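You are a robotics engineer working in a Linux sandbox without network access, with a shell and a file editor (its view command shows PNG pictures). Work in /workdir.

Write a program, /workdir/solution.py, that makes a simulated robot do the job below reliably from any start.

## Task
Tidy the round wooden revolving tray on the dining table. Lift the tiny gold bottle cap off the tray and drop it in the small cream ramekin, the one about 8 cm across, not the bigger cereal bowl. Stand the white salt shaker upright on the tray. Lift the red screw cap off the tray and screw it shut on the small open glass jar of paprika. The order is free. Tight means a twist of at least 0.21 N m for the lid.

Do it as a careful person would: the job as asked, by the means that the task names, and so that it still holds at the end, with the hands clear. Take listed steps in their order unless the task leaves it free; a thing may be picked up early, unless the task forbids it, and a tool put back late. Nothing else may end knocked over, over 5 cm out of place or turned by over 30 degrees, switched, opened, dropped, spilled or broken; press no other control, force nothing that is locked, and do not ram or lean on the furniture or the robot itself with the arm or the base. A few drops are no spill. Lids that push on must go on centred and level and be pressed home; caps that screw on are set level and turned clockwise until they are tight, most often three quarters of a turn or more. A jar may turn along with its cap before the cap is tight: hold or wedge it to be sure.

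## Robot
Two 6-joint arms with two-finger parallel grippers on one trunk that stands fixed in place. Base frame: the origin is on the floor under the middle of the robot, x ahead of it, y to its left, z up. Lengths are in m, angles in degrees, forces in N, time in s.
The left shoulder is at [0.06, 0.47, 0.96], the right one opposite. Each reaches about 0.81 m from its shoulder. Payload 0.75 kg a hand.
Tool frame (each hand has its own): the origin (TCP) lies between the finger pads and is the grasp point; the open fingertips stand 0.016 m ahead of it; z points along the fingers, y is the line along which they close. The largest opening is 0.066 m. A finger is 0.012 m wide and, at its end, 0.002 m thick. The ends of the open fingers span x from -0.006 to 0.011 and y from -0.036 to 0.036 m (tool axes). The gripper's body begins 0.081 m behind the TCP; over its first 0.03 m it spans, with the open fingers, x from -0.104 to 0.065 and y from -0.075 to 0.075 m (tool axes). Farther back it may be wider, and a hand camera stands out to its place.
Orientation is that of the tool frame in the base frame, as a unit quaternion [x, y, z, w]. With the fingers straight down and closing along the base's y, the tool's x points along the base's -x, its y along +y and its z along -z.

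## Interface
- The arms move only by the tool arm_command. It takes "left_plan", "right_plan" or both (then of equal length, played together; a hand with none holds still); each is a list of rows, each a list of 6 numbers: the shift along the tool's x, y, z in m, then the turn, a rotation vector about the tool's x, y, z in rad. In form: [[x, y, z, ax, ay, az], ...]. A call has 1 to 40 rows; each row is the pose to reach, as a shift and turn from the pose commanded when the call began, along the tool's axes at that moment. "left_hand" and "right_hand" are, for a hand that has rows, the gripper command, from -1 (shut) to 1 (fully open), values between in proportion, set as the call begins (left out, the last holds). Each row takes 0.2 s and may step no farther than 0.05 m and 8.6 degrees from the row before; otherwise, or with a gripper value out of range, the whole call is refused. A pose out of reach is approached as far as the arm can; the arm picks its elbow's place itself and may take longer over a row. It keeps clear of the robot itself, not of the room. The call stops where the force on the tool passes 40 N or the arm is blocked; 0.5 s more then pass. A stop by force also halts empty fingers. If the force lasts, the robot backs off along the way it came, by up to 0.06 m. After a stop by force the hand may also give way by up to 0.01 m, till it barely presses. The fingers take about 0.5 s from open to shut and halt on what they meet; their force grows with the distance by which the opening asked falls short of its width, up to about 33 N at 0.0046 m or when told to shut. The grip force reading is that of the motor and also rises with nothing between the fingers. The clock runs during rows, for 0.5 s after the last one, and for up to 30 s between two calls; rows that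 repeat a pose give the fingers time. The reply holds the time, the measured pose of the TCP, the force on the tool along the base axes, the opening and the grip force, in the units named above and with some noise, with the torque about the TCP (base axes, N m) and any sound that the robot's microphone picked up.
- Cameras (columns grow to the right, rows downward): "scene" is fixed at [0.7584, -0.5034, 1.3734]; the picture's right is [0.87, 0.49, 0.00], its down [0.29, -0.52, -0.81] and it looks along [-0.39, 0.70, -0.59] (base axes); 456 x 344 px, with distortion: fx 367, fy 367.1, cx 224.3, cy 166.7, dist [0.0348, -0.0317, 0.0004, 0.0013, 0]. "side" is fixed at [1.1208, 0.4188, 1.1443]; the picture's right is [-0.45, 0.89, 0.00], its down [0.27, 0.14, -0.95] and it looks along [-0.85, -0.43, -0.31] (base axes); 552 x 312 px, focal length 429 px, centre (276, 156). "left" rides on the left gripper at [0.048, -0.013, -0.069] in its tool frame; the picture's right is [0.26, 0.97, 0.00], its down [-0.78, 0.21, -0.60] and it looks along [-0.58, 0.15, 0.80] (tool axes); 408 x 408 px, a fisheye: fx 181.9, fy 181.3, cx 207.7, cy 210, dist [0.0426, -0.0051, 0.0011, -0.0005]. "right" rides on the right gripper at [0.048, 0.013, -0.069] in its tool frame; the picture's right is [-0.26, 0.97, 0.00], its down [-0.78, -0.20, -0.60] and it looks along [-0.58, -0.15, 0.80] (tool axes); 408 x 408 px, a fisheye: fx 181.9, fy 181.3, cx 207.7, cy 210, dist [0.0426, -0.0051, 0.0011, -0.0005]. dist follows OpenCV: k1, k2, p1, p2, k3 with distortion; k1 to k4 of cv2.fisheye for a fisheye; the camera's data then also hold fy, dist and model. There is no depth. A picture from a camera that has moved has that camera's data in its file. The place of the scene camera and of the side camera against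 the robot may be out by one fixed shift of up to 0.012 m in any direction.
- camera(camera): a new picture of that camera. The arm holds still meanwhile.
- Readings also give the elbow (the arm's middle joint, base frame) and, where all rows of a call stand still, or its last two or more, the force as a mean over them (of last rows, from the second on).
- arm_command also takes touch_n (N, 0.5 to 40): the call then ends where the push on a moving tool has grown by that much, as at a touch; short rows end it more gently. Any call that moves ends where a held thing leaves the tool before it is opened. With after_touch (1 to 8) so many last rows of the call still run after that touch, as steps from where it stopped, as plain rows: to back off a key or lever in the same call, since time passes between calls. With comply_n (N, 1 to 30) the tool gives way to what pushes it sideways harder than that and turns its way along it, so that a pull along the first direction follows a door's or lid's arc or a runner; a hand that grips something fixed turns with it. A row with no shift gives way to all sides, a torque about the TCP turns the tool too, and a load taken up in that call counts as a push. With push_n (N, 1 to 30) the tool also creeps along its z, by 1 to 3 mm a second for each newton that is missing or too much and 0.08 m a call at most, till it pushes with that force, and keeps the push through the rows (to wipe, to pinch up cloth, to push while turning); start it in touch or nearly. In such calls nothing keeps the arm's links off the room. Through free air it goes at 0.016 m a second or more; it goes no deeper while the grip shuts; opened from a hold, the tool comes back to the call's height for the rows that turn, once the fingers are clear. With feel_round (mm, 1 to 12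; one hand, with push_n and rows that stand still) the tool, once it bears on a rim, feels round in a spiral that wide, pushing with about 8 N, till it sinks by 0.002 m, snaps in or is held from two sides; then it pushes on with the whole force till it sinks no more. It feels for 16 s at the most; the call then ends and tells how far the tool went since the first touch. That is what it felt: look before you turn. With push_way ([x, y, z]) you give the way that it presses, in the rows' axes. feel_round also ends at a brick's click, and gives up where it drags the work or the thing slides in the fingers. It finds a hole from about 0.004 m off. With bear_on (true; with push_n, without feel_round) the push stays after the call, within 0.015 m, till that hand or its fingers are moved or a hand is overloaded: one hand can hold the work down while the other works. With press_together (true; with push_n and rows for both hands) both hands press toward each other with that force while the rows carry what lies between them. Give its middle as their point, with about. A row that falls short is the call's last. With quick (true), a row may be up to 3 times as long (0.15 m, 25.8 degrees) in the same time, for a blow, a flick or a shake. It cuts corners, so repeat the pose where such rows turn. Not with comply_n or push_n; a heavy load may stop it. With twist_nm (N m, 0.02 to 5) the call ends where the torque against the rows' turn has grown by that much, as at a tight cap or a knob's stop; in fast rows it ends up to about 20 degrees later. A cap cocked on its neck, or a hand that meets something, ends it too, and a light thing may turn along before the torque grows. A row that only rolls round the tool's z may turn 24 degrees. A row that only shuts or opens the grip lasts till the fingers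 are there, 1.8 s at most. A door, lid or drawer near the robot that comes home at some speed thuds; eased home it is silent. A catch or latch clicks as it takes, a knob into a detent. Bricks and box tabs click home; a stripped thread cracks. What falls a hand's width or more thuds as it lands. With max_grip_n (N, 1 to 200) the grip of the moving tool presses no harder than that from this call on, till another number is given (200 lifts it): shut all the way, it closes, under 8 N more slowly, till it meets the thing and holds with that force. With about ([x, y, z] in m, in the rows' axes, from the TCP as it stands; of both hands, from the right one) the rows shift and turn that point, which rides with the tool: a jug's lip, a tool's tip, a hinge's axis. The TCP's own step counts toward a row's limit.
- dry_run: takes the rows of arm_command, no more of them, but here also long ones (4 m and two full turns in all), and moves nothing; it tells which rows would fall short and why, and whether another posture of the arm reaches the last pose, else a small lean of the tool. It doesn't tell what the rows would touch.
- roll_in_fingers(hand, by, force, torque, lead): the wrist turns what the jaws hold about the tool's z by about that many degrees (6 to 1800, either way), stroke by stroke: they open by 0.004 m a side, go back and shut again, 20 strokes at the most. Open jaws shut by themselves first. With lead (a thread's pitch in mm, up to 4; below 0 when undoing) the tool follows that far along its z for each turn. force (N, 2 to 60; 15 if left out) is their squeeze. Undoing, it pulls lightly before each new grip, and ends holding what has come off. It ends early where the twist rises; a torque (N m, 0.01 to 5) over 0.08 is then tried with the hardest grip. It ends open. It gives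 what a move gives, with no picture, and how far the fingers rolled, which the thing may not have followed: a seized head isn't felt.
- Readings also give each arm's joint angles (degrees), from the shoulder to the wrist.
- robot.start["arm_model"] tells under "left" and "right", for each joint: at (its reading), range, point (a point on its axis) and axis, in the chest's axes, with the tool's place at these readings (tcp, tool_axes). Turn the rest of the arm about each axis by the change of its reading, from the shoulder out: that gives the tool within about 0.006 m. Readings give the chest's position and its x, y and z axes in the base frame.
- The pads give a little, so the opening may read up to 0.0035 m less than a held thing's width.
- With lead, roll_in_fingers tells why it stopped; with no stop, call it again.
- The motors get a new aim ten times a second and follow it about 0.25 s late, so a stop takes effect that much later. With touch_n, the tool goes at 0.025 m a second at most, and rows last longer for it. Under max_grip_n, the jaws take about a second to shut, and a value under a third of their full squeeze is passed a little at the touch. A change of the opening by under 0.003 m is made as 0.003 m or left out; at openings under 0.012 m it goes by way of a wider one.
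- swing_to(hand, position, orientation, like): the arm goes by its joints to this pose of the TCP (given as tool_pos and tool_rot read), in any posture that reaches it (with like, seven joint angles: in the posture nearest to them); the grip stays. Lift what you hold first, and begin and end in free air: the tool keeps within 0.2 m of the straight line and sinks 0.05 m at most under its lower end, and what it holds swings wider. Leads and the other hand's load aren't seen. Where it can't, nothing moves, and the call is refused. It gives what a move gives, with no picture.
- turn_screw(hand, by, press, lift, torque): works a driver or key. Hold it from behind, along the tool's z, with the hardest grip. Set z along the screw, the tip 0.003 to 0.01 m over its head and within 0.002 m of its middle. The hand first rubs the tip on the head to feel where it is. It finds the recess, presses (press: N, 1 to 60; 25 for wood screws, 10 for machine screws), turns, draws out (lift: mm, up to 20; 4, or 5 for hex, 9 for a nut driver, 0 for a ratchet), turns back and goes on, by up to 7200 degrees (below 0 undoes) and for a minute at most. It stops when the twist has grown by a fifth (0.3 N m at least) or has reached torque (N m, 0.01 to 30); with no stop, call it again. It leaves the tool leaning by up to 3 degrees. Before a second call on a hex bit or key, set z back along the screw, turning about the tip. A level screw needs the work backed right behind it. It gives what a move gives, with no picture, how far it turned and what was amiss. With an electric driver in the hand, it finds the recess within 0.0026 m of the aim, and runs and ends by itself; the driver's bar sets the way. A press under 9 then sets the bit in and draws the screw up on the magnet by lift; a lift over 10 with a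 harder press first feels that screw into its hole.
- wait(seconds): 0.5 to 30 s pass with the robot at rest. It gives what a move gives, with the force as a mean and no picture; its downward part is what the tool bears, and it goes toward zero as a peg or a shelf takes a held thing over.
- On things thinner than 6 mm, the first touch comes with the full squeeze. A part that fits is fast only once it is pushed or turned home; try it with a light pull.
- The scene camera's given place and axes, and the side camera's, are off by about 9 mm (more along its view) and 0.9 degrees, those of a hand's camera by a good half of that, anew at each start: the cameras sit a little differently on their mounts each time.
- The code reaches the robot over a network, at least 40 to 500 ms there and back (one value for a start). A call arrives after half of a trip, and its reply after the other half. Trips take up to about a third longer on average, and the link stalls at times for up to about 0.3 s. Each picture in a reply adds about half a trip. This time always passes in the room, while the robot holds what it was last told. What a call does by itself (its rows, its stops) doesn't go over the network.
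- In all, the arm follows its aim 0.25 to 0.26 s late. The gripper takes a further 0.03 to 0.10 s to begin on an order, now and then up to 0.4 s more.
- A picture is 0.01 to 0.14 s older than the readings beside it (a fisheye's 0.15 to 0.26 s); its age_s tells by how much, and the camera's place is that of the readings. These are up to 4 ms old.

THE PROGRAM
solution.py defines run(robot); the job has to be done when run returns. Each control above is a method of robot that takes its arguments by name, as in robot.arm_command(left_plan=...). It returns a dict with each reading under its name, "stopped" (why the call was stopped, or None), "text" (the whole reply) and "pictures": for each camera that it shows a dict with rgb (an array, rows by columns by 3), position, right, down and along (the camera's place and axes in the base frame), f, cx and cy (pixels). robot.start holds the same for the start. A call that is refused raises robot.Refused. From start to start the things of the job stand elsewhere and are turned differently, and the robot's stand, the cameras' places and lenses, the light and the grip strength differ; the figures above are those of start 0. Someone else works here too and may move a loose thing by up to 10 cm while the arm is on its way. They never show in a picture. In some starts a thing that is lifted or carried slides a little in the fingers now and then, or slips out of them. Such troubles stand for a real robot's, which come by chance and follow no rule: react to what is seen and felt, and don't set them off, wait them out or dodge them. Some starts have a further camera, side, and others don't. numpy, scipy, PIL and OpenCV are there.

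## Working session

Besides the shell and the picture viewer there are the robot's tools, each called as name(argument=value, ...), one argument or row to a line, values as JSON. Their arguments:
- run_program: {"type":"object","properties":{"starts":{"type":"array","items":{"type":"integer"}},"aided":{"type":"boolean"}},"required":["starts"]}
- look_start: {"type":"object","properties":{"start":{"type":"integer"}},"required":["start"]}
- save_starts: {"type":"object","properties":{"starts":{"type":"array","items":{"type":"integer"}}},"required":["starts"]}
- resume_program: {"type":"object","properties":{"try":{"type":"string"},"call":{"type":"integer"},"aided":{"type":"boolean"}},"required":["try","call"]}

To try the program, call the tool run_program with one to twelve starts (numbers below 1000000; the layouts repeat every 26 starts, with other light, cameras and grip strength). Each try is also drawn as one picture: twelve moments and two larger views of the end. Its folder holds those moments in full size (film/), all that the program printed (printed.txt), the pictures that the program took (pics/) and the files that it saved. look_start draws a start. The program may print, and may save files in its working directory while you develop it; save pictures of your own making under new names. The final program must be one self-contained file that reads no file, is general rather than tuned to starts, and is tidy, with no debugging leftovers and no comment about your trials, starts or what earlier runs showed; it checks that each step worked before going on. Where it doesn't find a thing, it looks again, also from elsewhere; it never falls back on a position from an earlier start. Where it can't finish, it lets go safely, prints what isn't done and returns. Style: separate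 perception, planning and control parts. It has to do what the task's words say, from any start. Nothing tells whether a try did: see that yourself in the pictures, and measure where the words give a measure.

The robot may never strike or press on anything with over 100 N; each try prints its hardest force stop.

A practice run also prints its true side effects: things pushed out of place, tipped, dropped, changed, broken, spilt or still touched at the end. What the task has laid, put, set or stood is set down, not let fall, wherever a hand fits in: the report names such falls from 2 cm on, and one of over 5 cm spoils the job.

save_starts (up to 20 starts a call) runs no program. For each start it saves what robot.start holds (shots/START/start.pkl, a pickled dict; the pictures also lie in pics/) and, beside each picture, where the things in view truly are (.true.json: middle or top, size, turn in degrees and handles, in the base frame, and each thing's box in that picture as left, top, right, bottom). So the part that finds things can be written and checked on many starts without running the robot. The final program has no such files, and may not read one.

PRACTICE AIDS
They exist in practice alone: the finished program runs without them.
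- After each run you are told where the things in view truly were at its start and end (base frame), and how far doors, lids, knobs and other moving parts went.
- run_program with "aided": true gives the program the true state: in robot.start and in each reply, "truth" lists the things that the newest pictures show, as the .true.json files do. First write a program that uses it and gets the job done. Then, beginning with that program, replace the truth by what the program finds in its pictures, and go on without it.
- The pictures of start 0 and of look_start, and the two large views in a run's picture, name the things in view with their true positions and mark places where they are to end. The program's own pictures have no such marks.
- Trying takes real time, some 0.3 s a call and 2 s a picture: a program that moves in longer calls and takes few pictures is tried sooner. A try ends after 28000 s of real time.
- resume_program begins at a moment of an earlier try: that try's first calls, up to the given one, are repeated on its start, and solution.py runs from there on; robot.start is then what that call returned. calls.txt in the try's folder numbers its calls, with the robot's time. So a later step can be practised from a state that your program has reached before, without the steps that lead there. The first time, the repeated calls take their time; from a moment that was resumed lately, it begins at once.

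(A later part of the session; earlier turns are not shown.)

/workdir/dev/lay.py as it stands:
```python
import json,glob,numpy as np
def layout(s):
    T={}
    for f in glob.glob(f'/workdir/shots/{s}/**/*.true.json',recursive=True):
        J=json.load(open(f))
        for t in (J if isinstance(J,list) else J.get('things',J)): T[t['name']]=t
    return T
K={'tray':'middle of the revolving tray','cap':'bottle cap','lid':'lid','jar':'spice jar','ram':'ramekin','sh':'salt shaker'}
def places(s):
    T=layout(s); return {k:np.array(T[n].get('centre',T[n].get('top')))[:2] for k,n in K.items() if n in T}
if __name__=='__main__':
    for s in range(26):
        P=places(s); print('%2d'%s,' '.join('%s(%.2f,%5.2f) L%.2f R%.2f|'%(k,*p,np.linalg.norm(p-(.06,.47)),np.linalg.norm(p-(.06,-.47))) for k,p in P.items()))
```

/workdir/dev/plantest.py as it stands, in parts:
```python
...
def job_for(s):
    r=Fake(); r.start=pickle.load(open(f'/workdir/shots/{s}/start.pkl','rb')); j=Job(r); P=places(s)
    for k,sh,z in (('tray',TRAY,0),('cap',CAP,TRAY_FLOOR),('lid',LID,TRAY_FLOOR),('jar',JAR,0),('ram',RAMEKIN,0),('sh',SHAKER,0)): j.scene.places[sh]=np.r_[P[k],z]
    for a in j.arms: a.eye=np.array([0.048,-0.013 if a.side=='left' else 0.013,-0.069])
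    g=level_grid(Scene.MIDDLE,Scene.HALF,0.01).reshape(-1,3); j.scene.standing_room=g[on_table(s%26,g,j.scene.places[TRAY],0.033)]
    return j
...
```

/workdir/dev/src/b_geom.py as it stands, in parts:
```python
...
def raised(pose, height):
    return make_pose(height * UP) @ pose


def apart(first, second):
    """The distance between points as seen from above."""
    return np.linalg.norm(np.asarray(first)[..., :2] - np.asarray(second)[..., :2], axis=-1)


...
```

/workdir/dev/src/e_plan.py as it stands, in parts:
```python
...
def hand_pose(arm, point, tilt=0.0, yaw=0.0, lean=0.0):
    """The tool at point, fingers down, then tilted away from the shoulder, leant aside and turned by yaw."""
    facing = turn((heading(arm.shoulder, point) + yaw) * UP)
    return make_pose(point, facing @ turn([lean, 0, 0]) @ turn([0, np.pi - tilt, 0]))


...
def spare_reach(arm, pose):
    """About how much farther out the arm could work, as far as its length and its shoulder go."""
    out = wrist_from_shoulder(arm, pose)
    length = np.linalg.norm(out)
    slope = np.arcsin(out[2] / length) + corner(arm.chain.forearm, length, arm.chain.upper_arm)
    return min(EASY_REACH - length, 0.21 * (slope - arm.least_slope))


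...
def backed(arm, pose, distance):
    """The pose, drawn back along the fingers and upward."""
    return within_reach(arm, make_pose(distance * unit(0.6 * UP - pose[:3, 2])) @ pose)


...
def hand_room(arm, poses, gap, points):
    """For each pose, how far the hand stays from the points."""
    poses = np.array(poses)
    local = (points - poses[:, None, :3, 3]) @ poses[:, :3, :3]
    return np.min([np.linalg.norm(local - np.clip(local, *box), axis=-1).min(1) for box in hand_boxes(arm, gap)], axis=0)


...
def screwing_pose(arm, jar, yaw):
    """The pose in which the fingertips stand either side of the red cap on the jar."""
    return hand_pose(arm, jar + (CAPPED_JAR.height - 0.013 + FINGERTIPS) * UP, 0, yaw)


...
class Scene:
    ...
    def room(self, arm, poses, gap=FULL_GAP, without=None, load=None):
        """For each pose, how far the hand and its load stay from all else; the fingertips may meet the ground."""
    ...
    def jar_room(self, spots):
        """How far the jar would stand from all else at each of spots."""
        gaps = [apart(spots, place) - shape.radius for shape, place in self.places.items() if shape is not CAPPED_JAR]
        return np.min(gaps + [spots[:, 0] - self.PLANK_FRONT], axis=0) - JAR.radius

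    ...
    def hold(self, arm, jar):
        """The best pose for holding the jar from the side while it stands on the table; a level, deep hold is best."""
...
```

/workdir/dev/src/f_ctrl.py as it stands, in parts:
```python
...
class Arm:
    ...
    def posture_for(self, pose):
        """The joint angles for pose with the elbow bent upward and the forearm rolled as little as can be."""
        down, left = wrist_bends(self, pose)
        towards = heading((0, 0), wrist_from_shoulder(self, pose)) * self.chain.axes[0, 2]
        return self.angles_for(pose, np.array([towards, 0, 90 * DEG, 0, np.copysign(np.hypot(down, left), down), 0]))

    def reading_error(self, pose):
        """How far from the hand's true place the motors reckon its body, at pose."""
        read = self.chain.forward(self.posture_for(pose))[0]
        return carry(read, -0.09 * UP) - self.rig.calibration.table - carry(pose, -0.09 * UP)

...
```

```bash
cd /workdir/dev; sed -n 300,600p src/g_job.py; cat plantest.py
```

```text
    # Where to aim, relative to the jar's mouth as seen, each time the red cap has landed on the rim.
    PECKS = np.vstack([np.zeros((2, 3)), 0.0013 * spokes(np.array([0, 180, 60, 240, 120, 300]) * DEG), np.zeros(3),
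                       0.0024 * spokes(np.array([30, 210, 90, 270, 150, 330]) * DEG), np.zeros(3)])
    SEATED_LID = 0.0895         # the height of the red cap's foot over the neck, before it is turned
    THREAD_LEAD = 0.0046 / (2 * np.pi)
    LEAST_TURN = 150 * DEG      # a red cap that stops sooner is cocked
    SNUG, TIGHT = 0.2, 0.38     # twists in N m, read at the wrist

    def __init__(self, robot):
        super().__init__(robot)
        self.jar_home = None
        self.lid_origin = None
        self.lid_turn = 0.0
        self.lid_seated = self.lid_tight = self.cap_lifted = False

    # ---- the red cap ----

    def close_jar(self):
        if self.lid_seated and CAPPED_JAR not in self.scene.places:
            self.lid_seated = self.lid_tight
            self.search(CAPPED_JAR)
            self.lid_seated = True
        if not self.lid_seated:
            self.seat_lid()
        if not self.lid_tight:
            holder = self.hold_jar()
            self.screw(self.other(holder), holder)
            self.let_go()

    def restore_jar(self):
        """Puts the jar back if it had to be moved."""
        if self.lid_seated:
            if apart(self.whereabouts(CAPPED_JAR), self.jar_home) > 0.015:
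                self.shift_jar(self.jar_home)
            if not self.stands(CAPPED_JAR, self.jar_home, 0.03):
                self.search(CAPPED_JAR)
                raise Trouble("the jar does not stand in its place")

    def seat_lid(self):
        """Fetches the red cap and sets it level over the jar's neck."""
        self.whereabouts(JAR)
        arm = self.fetch(LID, self.scene.lid_transfer, 39).arm
        self.lid_origin, shallowest = arm.load.origin, 0.0
        for offset in self.PECKS:
            jar, seat = self.aim_at_mouth(arm)
            seat = make_pose(offset) @ seat
            self.travel(arm, raised(seat, 0.022))
            arm.creep(raised(seat, height) for height in (0.016, 0.011, 0.006))
            arm.lower_to_touch(seat, 0.019)
            depth = seat[2, 3] - arm.pose[2, 3]
            if depth > min(0.0065, shallowest + 0.0095):
                self.scene.places[CAPPED_JAR] = self.scene.places.pop(JAR)
                self.jar_home = jar if self.jar_home is None else self.jar_home
                self.lid_turn, self.lid_seated = 0.0, True
                arm.relax()
                self.withdraw(arm)
                return
            shallowest = min(shallowest, depth)
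            arm.go(raised(seat, 0.02))
        raise Trouble("the red cap does not go over the jar's neck")

    def aim_at_mouth(self, arm):
        """Measures the jar and the held red cap in one picture; gives the jar's place and the pose with rim on rim."""
        for _ in range(6):
            expected = self.scene.places[JAR]
            seat = self.scene.leave(arm, expected + JAR.height * UP)
            overlook = self.scene.overlook(arm, expected, seat.pose) if seat else None
            if overlook is None:
                raise Trouble("the hand with the red cap does not get at the jar")
            self.travel(arm, overlook)
            arm.settle(overlook, 0.002, tries=1)
            view = arm.look()
            if self.spot(JAR, view) is None:
                self.search(JAR)
                continue
            jar = jar_axis(view, self.scene.places[JAR])
            if jar is None or apart(jar, view.eye) > 0.004:
                continue
            lid = lid_from_above(view, arm.pose @ arm.load.foot)
            if lid is None:
                raise Trouble("the red cap has shifted in the fingers")
            self.scene.places[JAR] = jar
            shift = jar - carry(seat.pose @ inverse(arm.pose), lid[:3, 3])
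            shift[2] = JAR.height + arm.load.hang - seat.pose[2, 3]
            return jar, make_pose(shift) @ seat.pose
        raise Trouble("the jar's mouth is not seen clearly")

    def shift_jar(self, goal):
        """Moves the jar to goal, gripped by its body and kept just above the table."""
        arm = self.pick(CAPPED_JAR, lambda place: cheapest(self.scene.shift(arm, place, goal) for arm in self.arms)).arm
        start, take = arm.load.origin, arm.pose
        way = self.scene.jar_way(start, goal)
        if way is None:
            raise Trouble("the jar's way is blocked")
        poses = [make_pose(point - start) @ take for point in way]
        arm.go(raised(take, 0.007))
        arm.follow([raised(pose, 0.007) for pose in poses[1:]])
        arm.check_load()
        self.land(arm, poses[-1])

    def hold_jar(self):
        """Has one hand take the jar from the side, where the other can get at it from above; gives that hand."""
        for patience in (12, 20, 30, 40, 60):
            station = self.scene.station(self.arms, patience)
            if not station:
                break
            if station.detail is not None:
                self.shift_jar(station.detail)
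            elif self.flank_jar(station):
                station.arm.relax()
                station.arm.grip(0)
                if not station.arm.holds(JAR):
                    raise Trouble("the second hand missed the jar")
                return station.arm
        raise Trouble("there is no place where both hands get at the jar")

    def flank_jar(self, hold):
        """Brings a level hand's fingers either side of the jar, correcting by sight; tells whether it reaches."""
        arm, jar = hold.arm, self.scene.places[CAPPED_JAR]
        self.park(self.other(arm))
        arm.swing(within_reach(arm, raised(backed(arm, hold.pose, 0.085), 0.11)))
        arm.grip(HOLD_GAP)
        for distance in (0.085, 0.05):
            arm.go(backed(arm, hold.pose, distance))
            shift = lid_from_beside(arm.look(), jar + self.SEATED_LID * UP)
            if shift is None:
                self.park(arm)
                self.search(CAPPED_JAR)
                return False
            self.rig.calibration.level_errors[arm.side] += shift
            hold = self.scene.hold(arm, jar)
            if not hold:
                self.park(arm)
                return False
        arm.creep(backed(arm, hold.pose, distance) for distance in (0.04, 0.022, 0.01, 0.0))
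        return True

    def screw(self, arm, holder):
        """Turns the red cap on the held jar clockwise, stroke by stroke, until it is tight."""
        jar, snug = self.scene.places[CAPPED_JAR], False
        first, last = screwing_stroke(arm, jar, holder)
        self.travel(arm, within_reach(arm, raised(screwing_pose(arm, jar, first), 0.04)))
        arm.grip(SCREW_GAP)
        while self.lid_turn < 900 * DEG:
            self.grip_lid_on_jar(arm, first)
            arm.roll(0, 0.004)
            while stance(arm, arm.pose)[4] > last + 8 * DEG:
                angle = (6 if snug else 16) * DEG
                arm.roll(angle, angle * self.THREAD_LEAD)
                self.lid_turn += angle
                snug = arm.twist > self.SNUG
                if arm.twist > self.TIGHT:
                    if self.lid_turn < self.LEAST_TURN:
                        self.take_lid_off(arm, holder, first, last)
                        raise Trouble("the red cap sat cocked on the jar")
                    self.lid_tight = True
                    return
            self.let_lid_go(arm, first)
        self.lid_turn = self.LEAST_TURN
        raise Trouble("the red cap does not get tight")

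    def grip_lid_on_jar(self, arm, yaw):
        grid, scores = score_places(CAPPED_JAR, [arm.look()], self.scene.places[CAPPED_JAR], (0.02, 0.02), 0.0005)
        if scores.max() < 0.6 * CAPPED_JAR.convincing:
            raise Trouble("the red cap is not seen on the held jar")
        jar = self.scene.places[CAPPED_JAR] = grid.reshape(-1, 3)[scores.argmax()]
        pose = raised(screwing_pose(arm, jar, yaw), -np.clip(self.lid_turn * self.THREAD_LEAD, 0, 0.003))
        arm.creep(raised(pose, height) for height in (0.018, 0.008, 0.0))
        arm.grip(0)
        if not arm.holds(LID):
            raise Trouble("the fingers missed the red cap on the held jar")

    def let_lid_go(self, arm, yaw):
        """Opens the fingers, lifts them off the red cap and rolls the hand to yaw."""
        arm.relax()
        arm.grip(SCREW_GAP)
        arm.go(raised(arm.pose, 0.025))
        above = raised(screwing_pose(arm, self.scene.places[CAPPED_JAR], yaw), 0.035)
        arm.follow(arc(arm, arm.pose, within_reach(arm, above)))

    def take_lid_off(self, arm, holder, first, last):
        """Undoes what the red cap has been turned, lifts it off and frees the jar."""
        while True:
            angle = first - stance(arm, arm.pose)[4]
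            arm.relax()
            arm.roll(-angle, -angle * self.THREAD_LEAD)
            self.lid_turn -= angle
            if self.lid_turn < -20 * DEG:
                break
            self.let_lid_go(arm, last)
            self.grip_lid_on_jar(arm, last)
        foot = self.scene.places[CAPPED_JAR] + self.SEATED_LID * UP
        arm.load = Load(LID, self.lid_origin, 0.0, wrist_bends(arm, arm.pose),
                        arm.pose[2, 3] - foot[2], inverse(arm.pose) @ make_pose(foot))
        self.scene.places[JAR], self.lid_seated = self.scene.places.pop(CAPPED_JAR), False
        arm.go(within_reach(arm, raised(arm.pose, 0.04)))
        holder.relax()
        self.withdraw(holder, HOLD_GAP)
        self.park(holder)

    # ---- the bottle cap ----

    def drop_cap(self):
        self.whereabouts(RAMEKIN)
        if self.cap_lifted and self.cap_in_ramekin():
            return
        drops = {arm: self.scene.drop(arm) for arm in self.arms}
        arm = self.fetch(CAP, lambda arm, place, most_tilt: drops[arm] and cheapest(
            self.scene.grip(arm, CAP, place, tilt) for tilt in tilts_to(most_tilt)), 42).arm
        self.cap_lifted = True
        for _ in range(5):
            expected, choice = self.scene.places[RAMEKIN], self.scene.drop(arm)
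            if not choice:
                raise Trouble("the hand with the bottle cap does not get at the ramekin")
            self.travel(arm, lookout(arm, choice.pose, 0.06))
            place = self.spot(RAMEKIN, arm.look())
            if place is None:
                self.search(RAMEKIN)
            elif apart(place, expected) < 0.012:
                break
        else:
            raise Trouble("the ramekin is not found twice in one place")
        pose = make_pose(place - expected) @ choice.pose
        arm.creep(raised(pose, height) for height in (0.03, 0.012, 0.0))
        arm.grip(BITES[CAP].gap)
        arm.load = None
        arm.go(raised(pose, 0.03))
        arm.grip(FULL_GAP)
        if not self.cap_in_ramekin():
            self.scene.places[CAP] = place
            raise Trouble("the bottle cap is not in the ramekin")

    def cap_in_ramekin(self):
        """Looks into the ramekin with the nearer hand."""
        self.search(RAMEKIN)
        place = self.scene.places[RAMEKIN]
        arm = min(self.arms, key=lambda arm: apart(arm.pose[:3, 3], place))
        return gold_share(arm.look(), place) > 0.01

    # ---- the salt shaker ----

    def stand_shaker(self):
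        middle = self.scene.places[TRAY] + TRAY_FLOOR * UP

        def plan(arm, place, most_tilt):
            goals = [middle + offset * spokes(heading(middle, arm.shoulder)) for offset in (0, 0.03, 0.05)]
            return self.scene.transfer(arm, SHAKER, place, goals, most_tilt)

        choice = self.fetch(SHAKER, plan, 72)
        self.set_down(choice.arm, choice.detail)
        if not self.stands(SHAKER, middle, 0.066):
            raise Trouble("the salt shaker does not stand on the tray")


def free_hands(job):
    """Lets go of everything and parks the arms, in spite of trouble on the way."""
    for _ in range(3):
        with contextlib.suppress(Trouble):
            return job.let_go()


def attempt(job, step, undone):
    """Does a step, freeing the hands and trying again after trouble; tells whether it got done."""
    for _ in range(6):
        try:
            step()
            return True
        except Trouble as trouble:
            reason = trouble
        free_hands(job)
    print(f"Not done: {undone}, because {reason}.")
    return False


def run(robot):
    job = Job(robot)
    if attempt(job, job.survey, "nothing has been tidied"):
        attempt(job, job.close_jar, "the red cap is not screwed shut on the jar")
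        attempt(job, job.restore_jar, "the jar is not back in its place")
        attempt(job, job.drop_cap, "the bottle cap is not in the ramekin")
        attempt(job, job.turn_tray_back, "the tray is not turned back")
        attempt(job, job.stand_shaker, "the salt shaker does not stand on the tray")
        free_hands(job)
import sys,time; sys.path.insert(0,'/workdir/dev')
from ds import *
from lay import places
class Fake: Refused=Exception
def on_table(s,p,tray,m):
    if s in (1,3,6,13,16,19): return (p[...,0]>0.26+m)&(p[...,1]<0.125-m)
    return ((p-tray)@np.array([-0.707,-0.707,0])<0.195-m)
def job_for(s):
    r=Fake(); r.start=pickle.load(open(f'/workdir/shots/{s}/start.pkl','rb')); j=Job(r); P=places(s)
    for k,sh,z in (('tray',TRAY,0),('cap',CAP,TRAY_FLOOR),('lid',LID,TRAY_FLOOR),('jar',JAR,0),('ram',RAMEKIN,0),('sh',SHAKER,0)): j.scene.places[sh]=np.r_[P[k],z]
    for a in j.arms: a.eye=np.array([0.048,-0.013 if a.side=='left' else 0.013,-0.069])
    g=level_grid(Scene.MIDDLE,Scene.HALF,0.01).reshape(-1,3); j.scene.standing_room=g[on_table(s%26,g,j.scene.places[TRAY],0.033)]
    return j
def d(c):
    if not c: return 'NONE'
    s=stance(c.arm,c.pose); return '%s t%2.0f y%4.0f c%2.0f'%(c.arm.side[0],s[3]/DEG,s[4]/DEG,c.cost)
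class Held:
    def __init__(s,c): s.pose=c.pose; s.side=c.arm.side; s.gap=0.041
if __name__=='__main__':
  for s in map(int,sys.argv[2:]) if sys.argv[2:] else range(26):
    t=time.time(); j=job_for(s); S=j.scene; jar=S.places[JAR]; o=[]
    if 'l' in sys.argv[1]:
        c=cheapest(S.lid_transfer(a,S.places[LID],39) for a in j.arms); o.append('lid '+d(c))
        a=c.arm; seat=S.grip(a,LID,jar+JAR.height*UP,stance(a,c.pose)[3]); o.append('seat '+d(seat)); ov=S.overlook(a,jar,seat.pose); o.append('ov %s'%(None if ov is None else round(np.linalg.norm(between(ov,seat.pose)[3:])/DEG)))
    del S.places[LID]; del S.places[JAR]; S.places[CAPPED_JAR]=jar
    if 'j' in sys.argv[1]:
        c=S.station(j.arms,12); o.append('hold '+d(c)); spot=jar if c.detail is None else c.detail
        o.append('room %2.0f'%(1000*S.room(c.arm,[c.pose],HOLD_GAP,CAPPED_JAR)[0])+' q2 %.1f sp%2.0f'%(c.arm.posture_for(c.pose)[1]/DEG,1000*spare_reach(c.arm,c.pose)))
        o.append('stroke %4.0f %4.0f'%tuple(np.array(screwing_stroke(j.other(c.arm),spot,Held(c)))/DEG))
        if c.detail is not None: o.append('(%.2f %.2f) %3.0fmm '%(*spot[:2],1000*apart(spot,jar))+d(cheapest(S.shift(a,jar,spot) for a in j.arms)))
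    if 'c' in sys.argv[1]:
        dr={a:S.drop(a) for a in j.arms}; c=cheapest(S.grip(a,CAP,S.places[CAP],t) for a in j.arms if dr[a] for t in tilts_to(42)); o.append('cap '+d(c)); x=dr[c.arm] if c else cheapest(dr.values()); o.append('drop '+d(x)+' z%.0f'%(1000*carry(x.pose,0.013*UP)[2]))
    del S.places[CAP]
    if 's' in sys.argv[1]:
        mid=S.places[TRAY]+TRAY_FLOOR*UP
        c=cheapest(S.transfer(a,SHAKER,S.places[SHAKER],[mid+off*spokes(heading(mid,a.shoulder)) for off in (0,.03,.055)],72) for a in j.arms); o.append('sh '+d(c)+(' o%.0f'%(1000*apart(c.detail,mid)) if c else ''))
    print('%2d'%s,'|'.join(o),'%.0fs'%(time.time()-t))
```

```bash
cd /workdir/dev; cat lay.py; cat tracer.py; cat devsol.py; diff src_026/e_plan.py src/e_plan.py | grep -n -A22 'def hold' | head -80
```

```text
import json,glob,numpy as np
def layout(s):
    T={}
    for f in glob.glob(f'/workdir/shots/{s}/**/*.true.json',recursive=True):
        J=json.load(open(f))
        for t in (J if isinstance(J,list) else J.get('things',J)): T[t['name']]=t
    return T
K={'tray':'middle of the revolving tray','cap':'bottle cap','lid':'lid','jar':'spice jar','ram':'ramekin','sh':'salt shaker'}
def places(s):
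    T=layout(s); return {k:np.array(T[n].get('centre',T[n].get('top')))[:2] for k,n in K.items() if n in T}
if __name__=='__main__':
    for s in range(26):
        P=places(s); print('%2d'%s,' '.join('%s(%.2f,%5.2f) L%.2f R%.2f|'%(k,*p,np.linalg.norm(p-(.06,.47)),np.linalg.norm(p-(.06,-.47))) for k,p in P.items()))
"""dev only: wraps the program with a call log and a trace"""
import sys,pickle,functools,traceback,copy,time
sys.path.insert(0,'/workdir/dev')
import numpy as np
np.set_printoptions(precision=1,suppress=True,linewidth=220)
K={'tray':'middle of the revolving tray','bottle cap':'bottle cap','red cap':'lid','jar':'spice jar','capped jar':'spice jar','ramekin':'ramekin','salt shaker':'salt shaker'}
class Rec:
    def __init__(s,robot,out):
        s.r=robot; s.start=robot.start; s.Refused=robot.Refused; s.log=[('start',{},robot.start)]; s.truth={}; s.seen(robot.start); s.out=out; s.t=0; s.job=None; s.extra=[]
    def seen(s,r):
        for t in r.get('truth') or []: s.truth[t['name']]=t
    def __getattr__(s,n):
        f=getattr(s.r,n)
        def g(**kw):
            try: r=f(**kw)
            except Exception as e:
                s.out('  ! %s refused: %s'%(n,e)); raise
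            s.log.append((n,kw,r)); s.seen(r); s.t=r.get('time',s.t)
            s.extra.append((len(s.log)-1,dict(copy.deepcopy(s.job.rig.calibration.length_errors),level=copy.deepcopy(s.job.rig.calibration.level_errors)) if s.job else {}))
            o=[]
            for side in ('left','right'):
                if side+'_plan' in kw or kw.get('hand')==side:
                    try:
                        a=s.job.rig.arms[side]; s.job.rig.readings.update(r); P=a.pose; st=s.S.stance(a,P)
                        o.append('%s p%s t%.0f y%.0f l%.0f F%s T%.2f g%.1f'%(side[0],P[:3,3]*1000,*(st[3:]/s.S.DEG),np.round(r[side+'_force']).astype(int),a.twist,a.gap*1000))
                    except Exception as e: o.append(repr(e))
            opts={k:v for k,v in kw.items() if not k.endswith('_plan')}
            rows=max([len(v) for k,v in kw.items() if k.endswith('_plan')],default=0)
            notes=[(k,v) for k,v in r.items() if 'reach' in k or 'sound' in k or 'heard' in k]
            s.out('  [%d %.1fs] %s%s %s %s %s %s'%(len(s.log)-1,s.t,n[:3],rows or '',{k:(round(v,2) if isinstance(v,float) else v) for k,v in opts.items() if not isinstance(v,list)} or '',' | '.join(o),('STOP '+r['stopped'][:90]) if r.get('stopped') else '',notes or ''))
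            return r
        return g
def show(S,v):
    if isinstance(v,S.Shape): return v.name
    if isinstance(v,S.Arm): return v.side
    if isinstance(v,S.Choice): return 'Choice(%.0f %s t%.0f y%.0f)'%(v.cost,v.arm.side,*(S.stance(v.arm,v.pose)[3:5]/S.DEG))
    if isinstance(v,np.ndarray) and v.shape==(4,4): return 'P'+str(v[:3,3]*1000)
    if isinstance(v,np.ndarray) and v.shape==(3,): return str(v*1000)
    if isinstance(v,(float,np.floating)): return '%.3f'%v
    if isinstance(v,tuple) and not hasattr(v,'_fields'): return '('+' '.join(show(S,x) for x in v)+')'
    if isinstance(v,(bool,np.bool_,int,str,type(None))): return str(v)
    return '.'
def traced(S,robot,main=None):
    f=open('trace.txt','w'); depth=[0]
    def out(t): f.write(' '*depth[0]+t+'\n'); f.flush()
    rec=Rec(robot,out); rec.S=S
    def wrap(owner,name,quiet=False):
        g=getattr(owner,name)
        @functools.wraps(g)
        def h(*a,**k):
            t='%s(%s)'%(name,' '.join(x for x in (show(S,x) for x in a) if x!='.'))
            if not quiet: out('> '+t); depth[0]+=1
            try: r=g(*a,**k)
            except S.Trouble as e:
                if not quiet: depth[0]-=1
                if not getattr(e,'told',0): e.told=1; out('TROUBLE in %s: %s'%(t,e)); print('[%d] T: %s'%(len(rec.log)-1,e))
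                raise
            if not quiet: depth[0]-=1
            if quiet or r is not None:
                extra=''
                if name=='best_place':
                    tr=rec.truth.get(K.get(a[1].name)); t='best_place(%s)'%a[1].name
                    if tr and r[0] is not None: extra=' err %s'%((r[0][:2]-np.array(tr.get('centre',tr.get('top')))[:2])*1000)
                out('= %s -> %s%s'%(t if quiet else name,show(S,r),extra))
            return r
        setattr(owner,name,h)
    for c in (S.Handler,S.Job):
        for n,g in list(vars(c).items()):
            if callable(g) and not isinstance(g,staticmethod) and not n.startswith('_') and n not in ('other','placed','whereabouts','spot','note','tray_angle','travel','park','withdraw'): wrap(c,n)
    wrap(S.Scene,'best_place',True); wrap(S.Scene,'station',True); wrap(S.Calibration,'fit',True)
    for n in getattr(S,'TRACE',('jar_axis','lid_from_above','lid_from_beside','gold_share','screwing_stroke','pinpoint')):
        if hasattr(S,n): wrap(S,n,True)
    init=S.Job.__init__
    def init2(self,r): rec.job=self; init(self,r)
    S.Job.__init__=init2
    try: (main or S.run)(rec)
    except Exception: out(traceback.format_exc()); print(traceback.format_exc()[-700:])
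    finally:
        print('calls',len(rec.log),'pics',sum(n=='camera' for n,_,_ in rec.log),'time %.0f'%rec.t)
        j=rec.job
        pickle.dump(dict(log=rec.log,extra=rec.extra,values=j.rig.calibration.values,places={k.name:v for k,v in j.scene.places.items()}),open('log.pkl','wb'))
import sys; sys.path.insert(0,'/workdir/dev')
import sol, tracer
def run(robot):
    tracer.traced(sol,robot)
125:<     def hold(self, arm, jar, spare):
126-<         """The best pose for holding the jar from the side while it stands on the table."""
127-<         yaws = np.arange(-50, 51, 5) * DEG
128-<         poses = {yaw: hand_pose(arm, jar + self.HOLD_HEIGHT * UP, self.HOLD_TILT, yaw) for yaw in yaws}
129-<         poses = {yaw: pose for yaw, pose in poses.items() if easy(arm, pose, spare)}
130----
131:>     def hold(self, arm, jar):
132->         """The best pose for holding the jar from the side while it stands on the table; a level, deep hold is best."""
133->         poses, costs = [], []
134->         for tilt, yaw, short in itertools.product((85, 82, 79), range(-50, 51, 5), (0, 0.004)):
135->             pose = hand_pose(arm, jar + self.HOLD_HEIGHT * UP, tilt * DEG, yaw * DEG) @ make_pose(-short * UP)
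136->             if easy(arm, pose):
137->                 poses.append(pose)
138->                 costs.append(2.5 * (85 - tilt) + 0.1 * abs(yaw) + 2000 * short
139->                              + 1000 * max(0.012 - spare_reach(arm, pose), 0))
140-349,354c409,413
141-<         ways = [[backed(arm, pose, distance) for pose in poses.values()] for distance in (0.0, 0.03, 0.06)]
142-<         room = np.min([self.room(arm, way, HOLD_GAP, CAPPED_JAR) for way in ways], axis=0)
143-<         error = arm.reading_error(next(iter(poses.values())))
144-<         room = np.minimum(room, hand_room(arm, ways[0], HOLD_GAP, self.plank - error) - spare)
145-<         costs = 0.1 * np.abs(list(poses)) / DEG + tight_spot(room)
146-<         return cheapest(Choice(cost, arm, pose) for cost, pose in zip(costs, poses.values()) if np.isfinite(cost))
147----
148->         rooms = [self.room(arm, [backed(arm, pose, distance) for pose in poses], HOLD_GAP, CAPPED_JAR)
149->                  for distance in (0.0, 0.03)]
150->         rooms.append(hand_room(arm, poses, HOLD_GAP, self.plank - arm.reading_error(poses[np.argmin(costs)])))
151->         costs += tight_spot(np.min(rooms, axis=0))
152->         return Choice(costs.min(), arm, poses[costs.argmin()]) if np.isfinite(costs.min()) else None
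153-362c421
```

```bash
cd /workdir/dev; grep -n -A22 'def hold' src_026/e_plan.py; python3 - <<'E'
from plantest import *
for s in range(26):
    P=places(s); print(s,' '.join('%s(%.3f %.3f)'%(k,*P[k]) for k in ('tray','jar','lid','cap','ram','sh')))
E
```

```text
342:    def hold(self, arm, jar, spare):
343-        """The best pose for holding the jar from the side while it stands on the table."""
344-        yaws = np.arange(-50, 51, 5) * DEG
345-        poses = {yaw: hand_pose(arm, jar + self.HOLD_HEIGHT * UP, self.HOLD_TILT, yaw) for yaw in yaws}
346-        poses = {yaw: pose for yaw, pose in poses.items() if easy(arm, pose, spare)}
347-        if not poses:
348-            return None
349-        ways = [[backed(arm, pose, distance) for pose in poses.values()] for distance in (0.0, 0.03, 0.06)]
350-        room = np.min([self.room(arm, way, HOLD_GAP, CAPPED_JAR) for way in ways], axis=0)
351-        error = arm.reading_error(next(iter(poses.values())))
352-        room = np.minimum(room, hand_room(arm, ways[0], HOLD_GAP, self.plank - error) - spare)
353-        costs = 0.1 * np.abs(list(poses)) / DEG + tight_spot(room)
354-        return cheapest(Choice(cost, arm, pose) for cost, pose in zip(costs, poses.values()) if np.isfinite(cost))
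355-
356-    def station(self, arms, patience):
357-        """The best hold of the jar that lets the other hand screw from straight above.
358-
359-        The detail is the place to which the jar must first be moved, if any; patience is the cost of moving it at all.
360-        """
361-        jar, best = self.places[CAPPED_JAR], None
362-        spots = self.standing_room[self.jar_room(self.standing_room) > 0.012]
363-        for spot in [None] + sorted(spots, key=lambda spot: apart(spot, jar)):
364-            place, spare, cost = (jar, 0.0, 0.0) if spot is None else (spot, 0.004, patience + 100 * apart(spot, jar))
0 tray(0.582 0.054) jar(0.383 0.087) lid(0.497 0.069) cap(0.661 0.120) ram(0.332 0.310) sh(0.643 -0.132)
1 tray(0.450 -0.194) jar(0.318 0.059) lid(0.400 -0.124) cap(0.479 -0.226) ram(0.593 0.075) sh(0.425 -0.412)
2 tray(0.503 0.134) jar(0.227 0.334) lid(0.418 0.148) cap(0.508 0.202) ram(0.390 0.361) sh(0.604 -0.107)
3 tray(0.450 -0.227) jar(0.341 -0.053) lid(0.400 -0.157) cap(0.362 -0.273) ram(0.542 0.026) sh(0.390 -0.441)
4 tray(0.551 0.085) jar(0.322 0.145) lid(0.466 0.100) cap(0.593 0.192) ram(0.387 0.329) sh(0.626 -0.173)
5 tray(0.586 0.050) jar(0.339 0.206) lid(0.501 0.064) cap(0.546 -0.021) ram(0.437 0.229) sh(0.626 -0.150)
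6 tray(0.450 -0.238) jar(0.501 -0.018) lid(0.400 -0.168) cap(0.405 -0.269) ram(0.434 0.075) sh(0.436 -0.476)
7 tray(0.501 0.135) jar(0.266 0.197) lid(0.417 0.149) cap(0.573 0.155) ram(0.292 0.398) sh(0.643 -0.113)
8 tray(0.540 0.097) jar(0.256 0.174) lid(0.455 0.111) cap(0.606 0.175) ram(0.442 0.327) sh(0.635 -0.134)
9 tray(0.513 0.123) jar(0.338 0.249) lid(0.429 0.137) cap(0.524 0.117) ram(0.374 0.377) sh(0.567 -0.119)
10 tray(0.436 0.201) jar(0.285 0.315) lid(0.351 0.215) cap(0.414 0.113) ram(0.337 0.393) sh(0.542 -0.068)
11 tray(0.521 0.186) jar(0.276 0.331) lid(0.436 0.200) cap(0.477 0.108) ram(0.414 0.410) sh(0.585 -0.083)
12 tray(0.510 0.126) jar(0.252 0.235) lid(0.425 0.141) cap(0.561 0.039) ram(0.297 0.351) sh(0.561 -0.062)
13 tray(0.450 -0.202) jar(0.412 0.068) lid(0.400 -0.132) cap(0.484 -0.126) ram(0.537 0.039) sh(0.422 -0.445)
14 tray(0.593 0.044) jar(0.332 0.106) lid(0.508 0.058) cap(0.569 0.090) ram(0.354 0.314) sh(0.629 -0.200)
15 tray(0.462 0.174) jar(0.251 0.231) lid(0.378 0.188) cap(0.508 0.124) ram(0.307 0.324) sh(0.585 0.010)
16 tray(0.450 -0.209) jar(0.310 -0.006) lid(0.400 -0.139) cap(0.512 -0.139) ram(0.399 0.044) sh(0.325 -0.449)
17 tray(0.589 0.047) jar(0.290 0.188) lid(0.504 0.061) cap(0.615 -0.065) ram(0.344 0.356) sh(0.626 -0.145)
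18 tray(0.578 0.058) jar(0.330 0.221) lid(0.494 0.072) cap(0.585 0.079) ram(0.436 0.296) sh(0.583 -0.158)
19 tray(0.450 -0.160) jar(0.426 0.036) lid(0.400 -0.090) cap(0.534 -0.175) ram(0.572 0.074) sh(0.432 -0.359)
20 tray(0.488 0.148) jar(0.226 0.320) lid(0.403 0.163) cap(0.563 0.155) ram(0.334 0.419) sh(0.548 -0.122)
21 tray(0.467 0.240) jar(0.257 0.298) lid(0.382 0.254) cap(0.504 0.219) ram(0.348 0.447) sh(0.528 -0.031)
22 tray(0.484 0.153) jar(0.341 0.353) lid(0.399 0.167) cap(0.541 0.077) ram(0.228 0.326) sh(0.573 -0.142)
23 tray(0.476 0.161) jar(0.218 0.329) lid(0.391 0.175) cap(0.488 0.284) ram(0.317 0.390) sh(0.568 -0.067)
24 tray(0.470 0.167) jar(0.268 0.180) lid(0.385 0.181) cap(0.518 0.068) ram(0.343 0.428) sh(0.588 -0.079)
25 tray(0.504 0.132) jar(0.287 0.156) lid(0.419 0.146) cap(0.508 0.138) ram(0.296 0.351) sh(0.615 -0.161)
```

```bash
cd /workdir/dev; cat > holdmap.py <<'E'
from plantest import *
def hmap(s):
    j=job_for(s); S=j.scene; jar=S.places[JAR]; del S.places[LID]; del S.places[JAR]; S.places[CAPPED_JAR]=jar
    print('layout',s,'jar',jar[:2].round(3))
    ys=np.arange(0.30,-0.20,-0.01); print('     '+''.join('%3d'%round(y*100) for y in ys))
    for x in np.arange(0.42,0.205,-0.01):
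        row=''
        for y in ys:
            p=np.array([x,y,0.]); c='  .'
            if apart(S.standing_room,p).min()>0.008: c='   '
            elif S.jar_room(p[None])[0]<=0.011: c='  #'
            else:
                best=None; why='  s'
                for arm,holder in itertools.permutations(j.arms):
                    if spare_reach(arm, raised(screwing_pose(arm, p, 0), 0.01))>0.004:
                        why='  .'
                        h=S.hold(holder,p)
                        if h and (not best or h.cost<best.cost): best=h
                c=why if not best else '%s%2d'%(best.arm.side[0],min(best.cost,99))
            row+=c
        print('%.2f '%x+row)
for s in map(int,sys.argv[1:]): hmap(s)
E
time python3 holdmap.py 2 10
```

```text
layout 2 jar [0.23 0.33]
      30 29 28 27 26 25 24 23 22 21 20 19 18 17 16 15 14 13 12 11 10  9  8  7  6  5  4  3  2  1  0 -1 -2 -3 -4 -5 -6 -7 -8 -9-10-11-12-13-14-15-16-17-18-19
0.42   #  #  #  #  #  #  #  #  #  #  #  #  #  #  #  #  #  #  #  #  #  #  #  #  #  #  #  #  #  #  #  #                                                      
0.41   #  #  #  #  #  #  #  #  #  #  #  #  #  #  #  #  #  #  #  #  #  #  #  #  #  #  #  #  #  #  #                                                         
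0.40   #  #  #  #  #  #  #  #  #  #  #  #  #  #  #  #  #  #  #  #  #  #  #  #  #  #  #  #  #  #                                                            
0.39   #  #  #  #  #  #  #  #  #  #  #  #  #  #  #  #  #  #  #  #  #  #  #  #  #  #  #  #  #                                                               
0.38   #  #  #  #  #  #  #  #  #  #  #  #  #  #  #  #  #  #  #  #  #  #  #  #  #  #  #  #                                                                  
0.37   #  #  #  #  #  #  #  #  #  #  #  #  #  #  #  #  #  #  #  #  #  #  #  #  #  #  #                                                                     
0.36   #  .  .  #  #  #  #  #  #  #  #  #  #  #  #  #  #  #  #  #  #  #  #  #  #  #                                                                        
0.35   #  .  .  .  .  #  #  #  #  #  #  #  #  #  #  #  #  #  #  #  #  #  #  #  #                                                                           
0.34   .  .  .  .  .  .  #  #  #  #  #  #  #  #  #  #  #  #  #  #  #  #  #  #                                                                              
0.33   .  .  .  .  .  .  .  .  #  #  #  #  #  #  #  #  #  #  #  #  #  #  #                                                                                 
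0.32   .  .  .  .  .  .  .  .  .  .  #  #  #  #  #  #  #  #  #  #  #  #                                                                                    
0.31   .  .  .  .  .  .  .  .  .  .  .  .  .  #  #  #  #  #  #  #  #                                                                                       
0.30   .  .  .  .  .  .  .  .  .  .  .  .  .  .  .  .  .  .  .  .                                                                                          
0.29   .  .  .  .  .  .  .  .  .  .  .  .  .  .  .  .  .  .  .                                                                                             
0.28   .  .  .  .  .  .  .  .  .  .  .  .  .  .  .  .  .  .                                                                                                
0.27   .  .  .  .  .  .  .  .  .  .  .  .  .  .  .  .  .                                                                                                   
0.26   .  .  .  .  .  .  .  .  .  .  .  .  .  .  .  .                                                                                                      
0.25   .  .  .  .  .  .  .  .  .  .  .  .  .  .  .                                                                                                         
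0.24   .  .  .  .  .  .  .  .  .  .  .  .  .  .                                                                                                            
0.23   .  .  .  .  .  .  .  .  .  .  .  .  .                                                                                                               
0.22   .  .  .  .  .  .  .  .  .  .  .  .                                                                                                                  
0.21   #  #  #  #  #  #  #  #  #  #  #                                                                                                                     
layout 10 jar [0.28 0.32]
      30 29 28 27 26 25 24 23 22 21 20 19 18 17 16 15 14 13 12 11 10  9  8  7  6  5  4  3  2  1  0 -1 -2 -3 -4 -5 -6 -7 -8 -9-10-11-12-13-14-15-16-17-18-19
0.42   #  #  #  #  #  #  #  #  #  #  #  #  #  #  #  #  #  #  #  #  #  #  #  #  #  #  #  #  #  #  s  s                                                      
0.41   #  #  #  #  #  #  #  #  #  #  #  #  #  #  #  #  #  #  #  #  #  #  #  #  #  #  #  #  #  #  s                                                         
0.40   #  #  #  #  #  #  #  #  #  #  #  #  #  #  #  #  #  #  #  #  #  #  #  #  #  #  #  #  #  #                                                            
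0.39   #  #  #  #  #  #  #  #  #  #  #  #  #  #  #  #  #  #  #  #  #  #  #  #  #  #  #  #  #                                                               
0.38   #  #  #  #  #  #  #  #  #  #  #  #  #  #  #  #  #  #  #  #  #  #  #  #  #  #  #  #                                                                  
0.37   #  #  #  #  #  #  #  #  #  #  #  #  #  #  #  #  #  #  #  #  #  #  #  #  #  #  #                                                                     
0.36   #  #  #  #  #  #  #  #  #  #  #  #  #  #  #  #  #  #  #  #  #  #  #  #  #  #                                                                        
0.35   #  #  #  #  #  #  #  #  #  #  #  #  #  #  #  #  #  #  #  #  #  #  #  #  #                                                                           
0.34   #  #  #  #  #  #  #  #  #  #  #  #  #  #  #  #  #  #  #  #  #  #  #  #                                                                              
0.33   #  #  #  #  #  #  #  #  #  #  #  #  #  #  #  #  #  #  #  #  #  #  #                                                                                 
0.32   #  #  #  #  #  #  #  #  #  #  #  #  #  #  #  #  #  #  #  #  #  #                                                                                    
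0.31   #  #  #  #  #  #  #  #  #  #  #  #  #  #  #  #  #  #  #  #  #                                                                                       
0.30   #  #  #  #  #  #  #  #  #  #  #  #  #  #  #  #  #  #  #  #                                                                                          
0.29   #  #  #  #  #  #  #  #  #  #  #  #  #  #  #  #  #  #  #                                                                                             
0.28   #  #  #  #  #  #  #  #  #  #  #  #  #  #  #  #  #  #                                                                                                
0.27   #  #  #  #  #  #  #  #  #  #  #  #  #  #  #  #  #                                                                                                   
0.26   .  #  #  #  #  #  #  #  #  #  #  #  #  #  #  #                                                                                                      
0.25   .  .  .  .  #  #  #  #  #  #  #  #  #  #  #                                                                                                         
0.24   .  .  .  .  .  .r61r49  #  #  #  #  #r27                                                                                                            
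0.23   .  .  .  .  .  .  .r65r49r38r32r30r28                                                                                                               
0.22   .  .  .  .  .  .  .  .  .r52r46r41                                                                                                                  
0.21   #  #  #  #  #  #  #  #  #  #  #                                                                                                                     
real	0m3.272s
user	0m3.352s
sys	0m0.105s
```

```bash
cd /workdir/dev; cat > h2.py <<'E'
from plantest import *
s=int(sys.argv[1]); p=np.array([float(sys.argv[2]),float(sys.argv[3]),0])
j=job_for(s); S=j.scene; jar=S.places[JAR]; del S.places[LID]; del S.places[JAR]; S.places[CAPPED_JAR]=jar
arm=j.arms[1]; print(arm.chain.hand_length,arm.chain.upper_arm,arm.chain.forearm,arm.least_slope/DEG)
for tilt in (85,82):
  for yaw in range(-50,51,5):
    pose=hand_pose(arm,p+0.067*UP,tilt*DEG,yaw*DEG)
    print(tilt,yaw,'spare %.0f'%(1000*spare_reach(arm,pose)),'q',(arm.posture_for(pose)/DEG).round(0),'rooms',[round(1000*S.room(arm,[backed(arm,pose,d)],HOLD_GAP,CAPPED_JAR)[0]) for d in (0,0.03)],round(1000*hand_room(arm,[pose],HOLD_GAP,S.plank-arm.reading_error(pose))[0]))
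E
python3 h2.py 2 0.26 0.16
```

```text
0.19971725013127922 0.30589535792489553 0.2999957666367977 34.17421784036993
85 -50 spare -98 q [ 88.  71.  52.  81. -67. -56.] rooms [0, 0] 0
85 -45 spare -86 q [ 88.  68.  59.  75. -63. -50.] rooms [0, 0] 0
85 -40 spare -76 q [ 86.  65.  66.  69. -60. -45.] rooms [0, 0] 0
85 -35 spare -68 q [ 85.  63.  71.  62. -57. -40.] rooms [0, 0] 0
85 -30 spare -61 q [ 84.  61.  75.  54. -55. -34.] rooms [0, 0] 0
85 -25 spare -56 q [ 82.  60.  79.  46. -53. -28.] rooms [0, 0] 0
85 -20 spare -51 q [ 81.  59.  82.  37. -51. -23.] rooms [0, 0] 0
85 -15 spare -48 q [ 79.  58.  84.  28. -50. -17.] rooms [0, 0] 0
85 -10 spare -46 q [ 77.  57.  86.  19. -49. -11.] rooms [0, 0] 0
85 -5 spare -44 q [ 75.  57.  87.   9. -49.  -6.] rooms [0, 0] 0
85 0 spare -44 q [ 72.  57.  87.  -0. -48.  -0.] rooms [0, 0] 0
85 5 spare -44 q [ 70.  57.  87. -10. -49.   6.] rooms [0, 0] 0
85 10 spare -46 q [ 68.  57.  86. -19. -49.  11.] rooms [0, 0] 0
85 15 spare -48 q [ 66.  58.  84. -28. -50.  17.] rooms [1, 0] 1
85 20 spare -51 q [ 64.  59.  82. -37. -51.  23.] rooms [9, 10] 9
85 25 spare -56 q [ 62.  60.  79. -46. -53.  28.] rooms [10, 20] 17
85 30 spare -61 q [ 61.  61.  75. -54. -55.  34.] rooms [10, 25] 24
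85 35 spare -68 q [ 59.  63.  71. -62. -57.  39.] rooms [9, 23] 33
85 40 spare -76 q [ 58.  65.  66. -69. -60.  45.] rooms [7, 21] 40
85 45 spare -86 q [ 57.  68.  59. -75. -63.  50.] rooms [6, 21] 42
85 50 spare -98 q [ 56.  71.  52. -81. -67.  56.] rooms [5, 21] 43
82 -50 spare -93 q [ 88.  70.  53.  84. -65. -58.] rooms [0, 0] 0
82 -45 spare -81 q [ 87.  67.  60.  78. -61. -52.] rooms [0, 0] 0
82 -40 spare -71 q [ 86.  64.  66.  71. -58. -47.] rooms [0, 0] 0
82 -35 spare -63 q [ 85.  62.  71.  64. -54. -42.] rooms [0, 0] 0
82 -30 spare -56 q [ 84.  60.  76.  57. -52. -36.] rooms [0, 0] 0
82 -25 spare -50 q [ 82.  58.  79.  48. -49. -30.] rooms [0, 0] 0
82 -20 spare -46 q [ 80.  57.  82.  39. -48. -25.] rooms [0, 0] 0
82 -15 spare -43 q [ 79.  56.  84.  30. -46. -19.] rooms [0, 0] 0
82 -10 spare -40 q [ 77.  56.  86.  20. -45. -12.] rooms [0, 0] 0
82 -5 spare -39 q [ 75.  55.  87.  10. -45.  -6.] rooms [0, 0] 0
82 0 spare -39 q [ 72.  55.  87.  -0. -44.  -0.] rooms [0, 0] 0
82 5 spare -39 q [ 70.  55.  87. -10. -45.   6.] rooms [0, 0] 0
82 10 spare -40 q [ 68.  56.  86. -20. -45.  12.] rooms [0, 0] 0
82 15 spare -43 q [ 66.  56.  84. -30. -46.  18.] rooms [1, 0] 1
82 20 spare -46 q [ 64.  57.  82. -39. -48.  25.] rooms [9, 10] 9
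82 25 spare -50 q [ 63.  58.  79. -48. -49.  30.] rooms [14, 20] 17
82 30 spare -56 q [ 61.  60.  76. -57. -52.  36.] rooms [14, 27] 24
82 35 spare -63 q [ 60.  62.  71. -64. -54.  42.] rooms [12, 25] 33
82 40 spare -71 q [ 58.  64.  66. -71. -58.  47.] rooms [10, 24] 39
82 45 spare -81 q [ 57.  67.  60. -78. -61.  52.] rooms [9, 24] 42
82 50 spare -93 q [ 57.  70.  53. -84. -65.  58.] rooms [9, 23] 43
```

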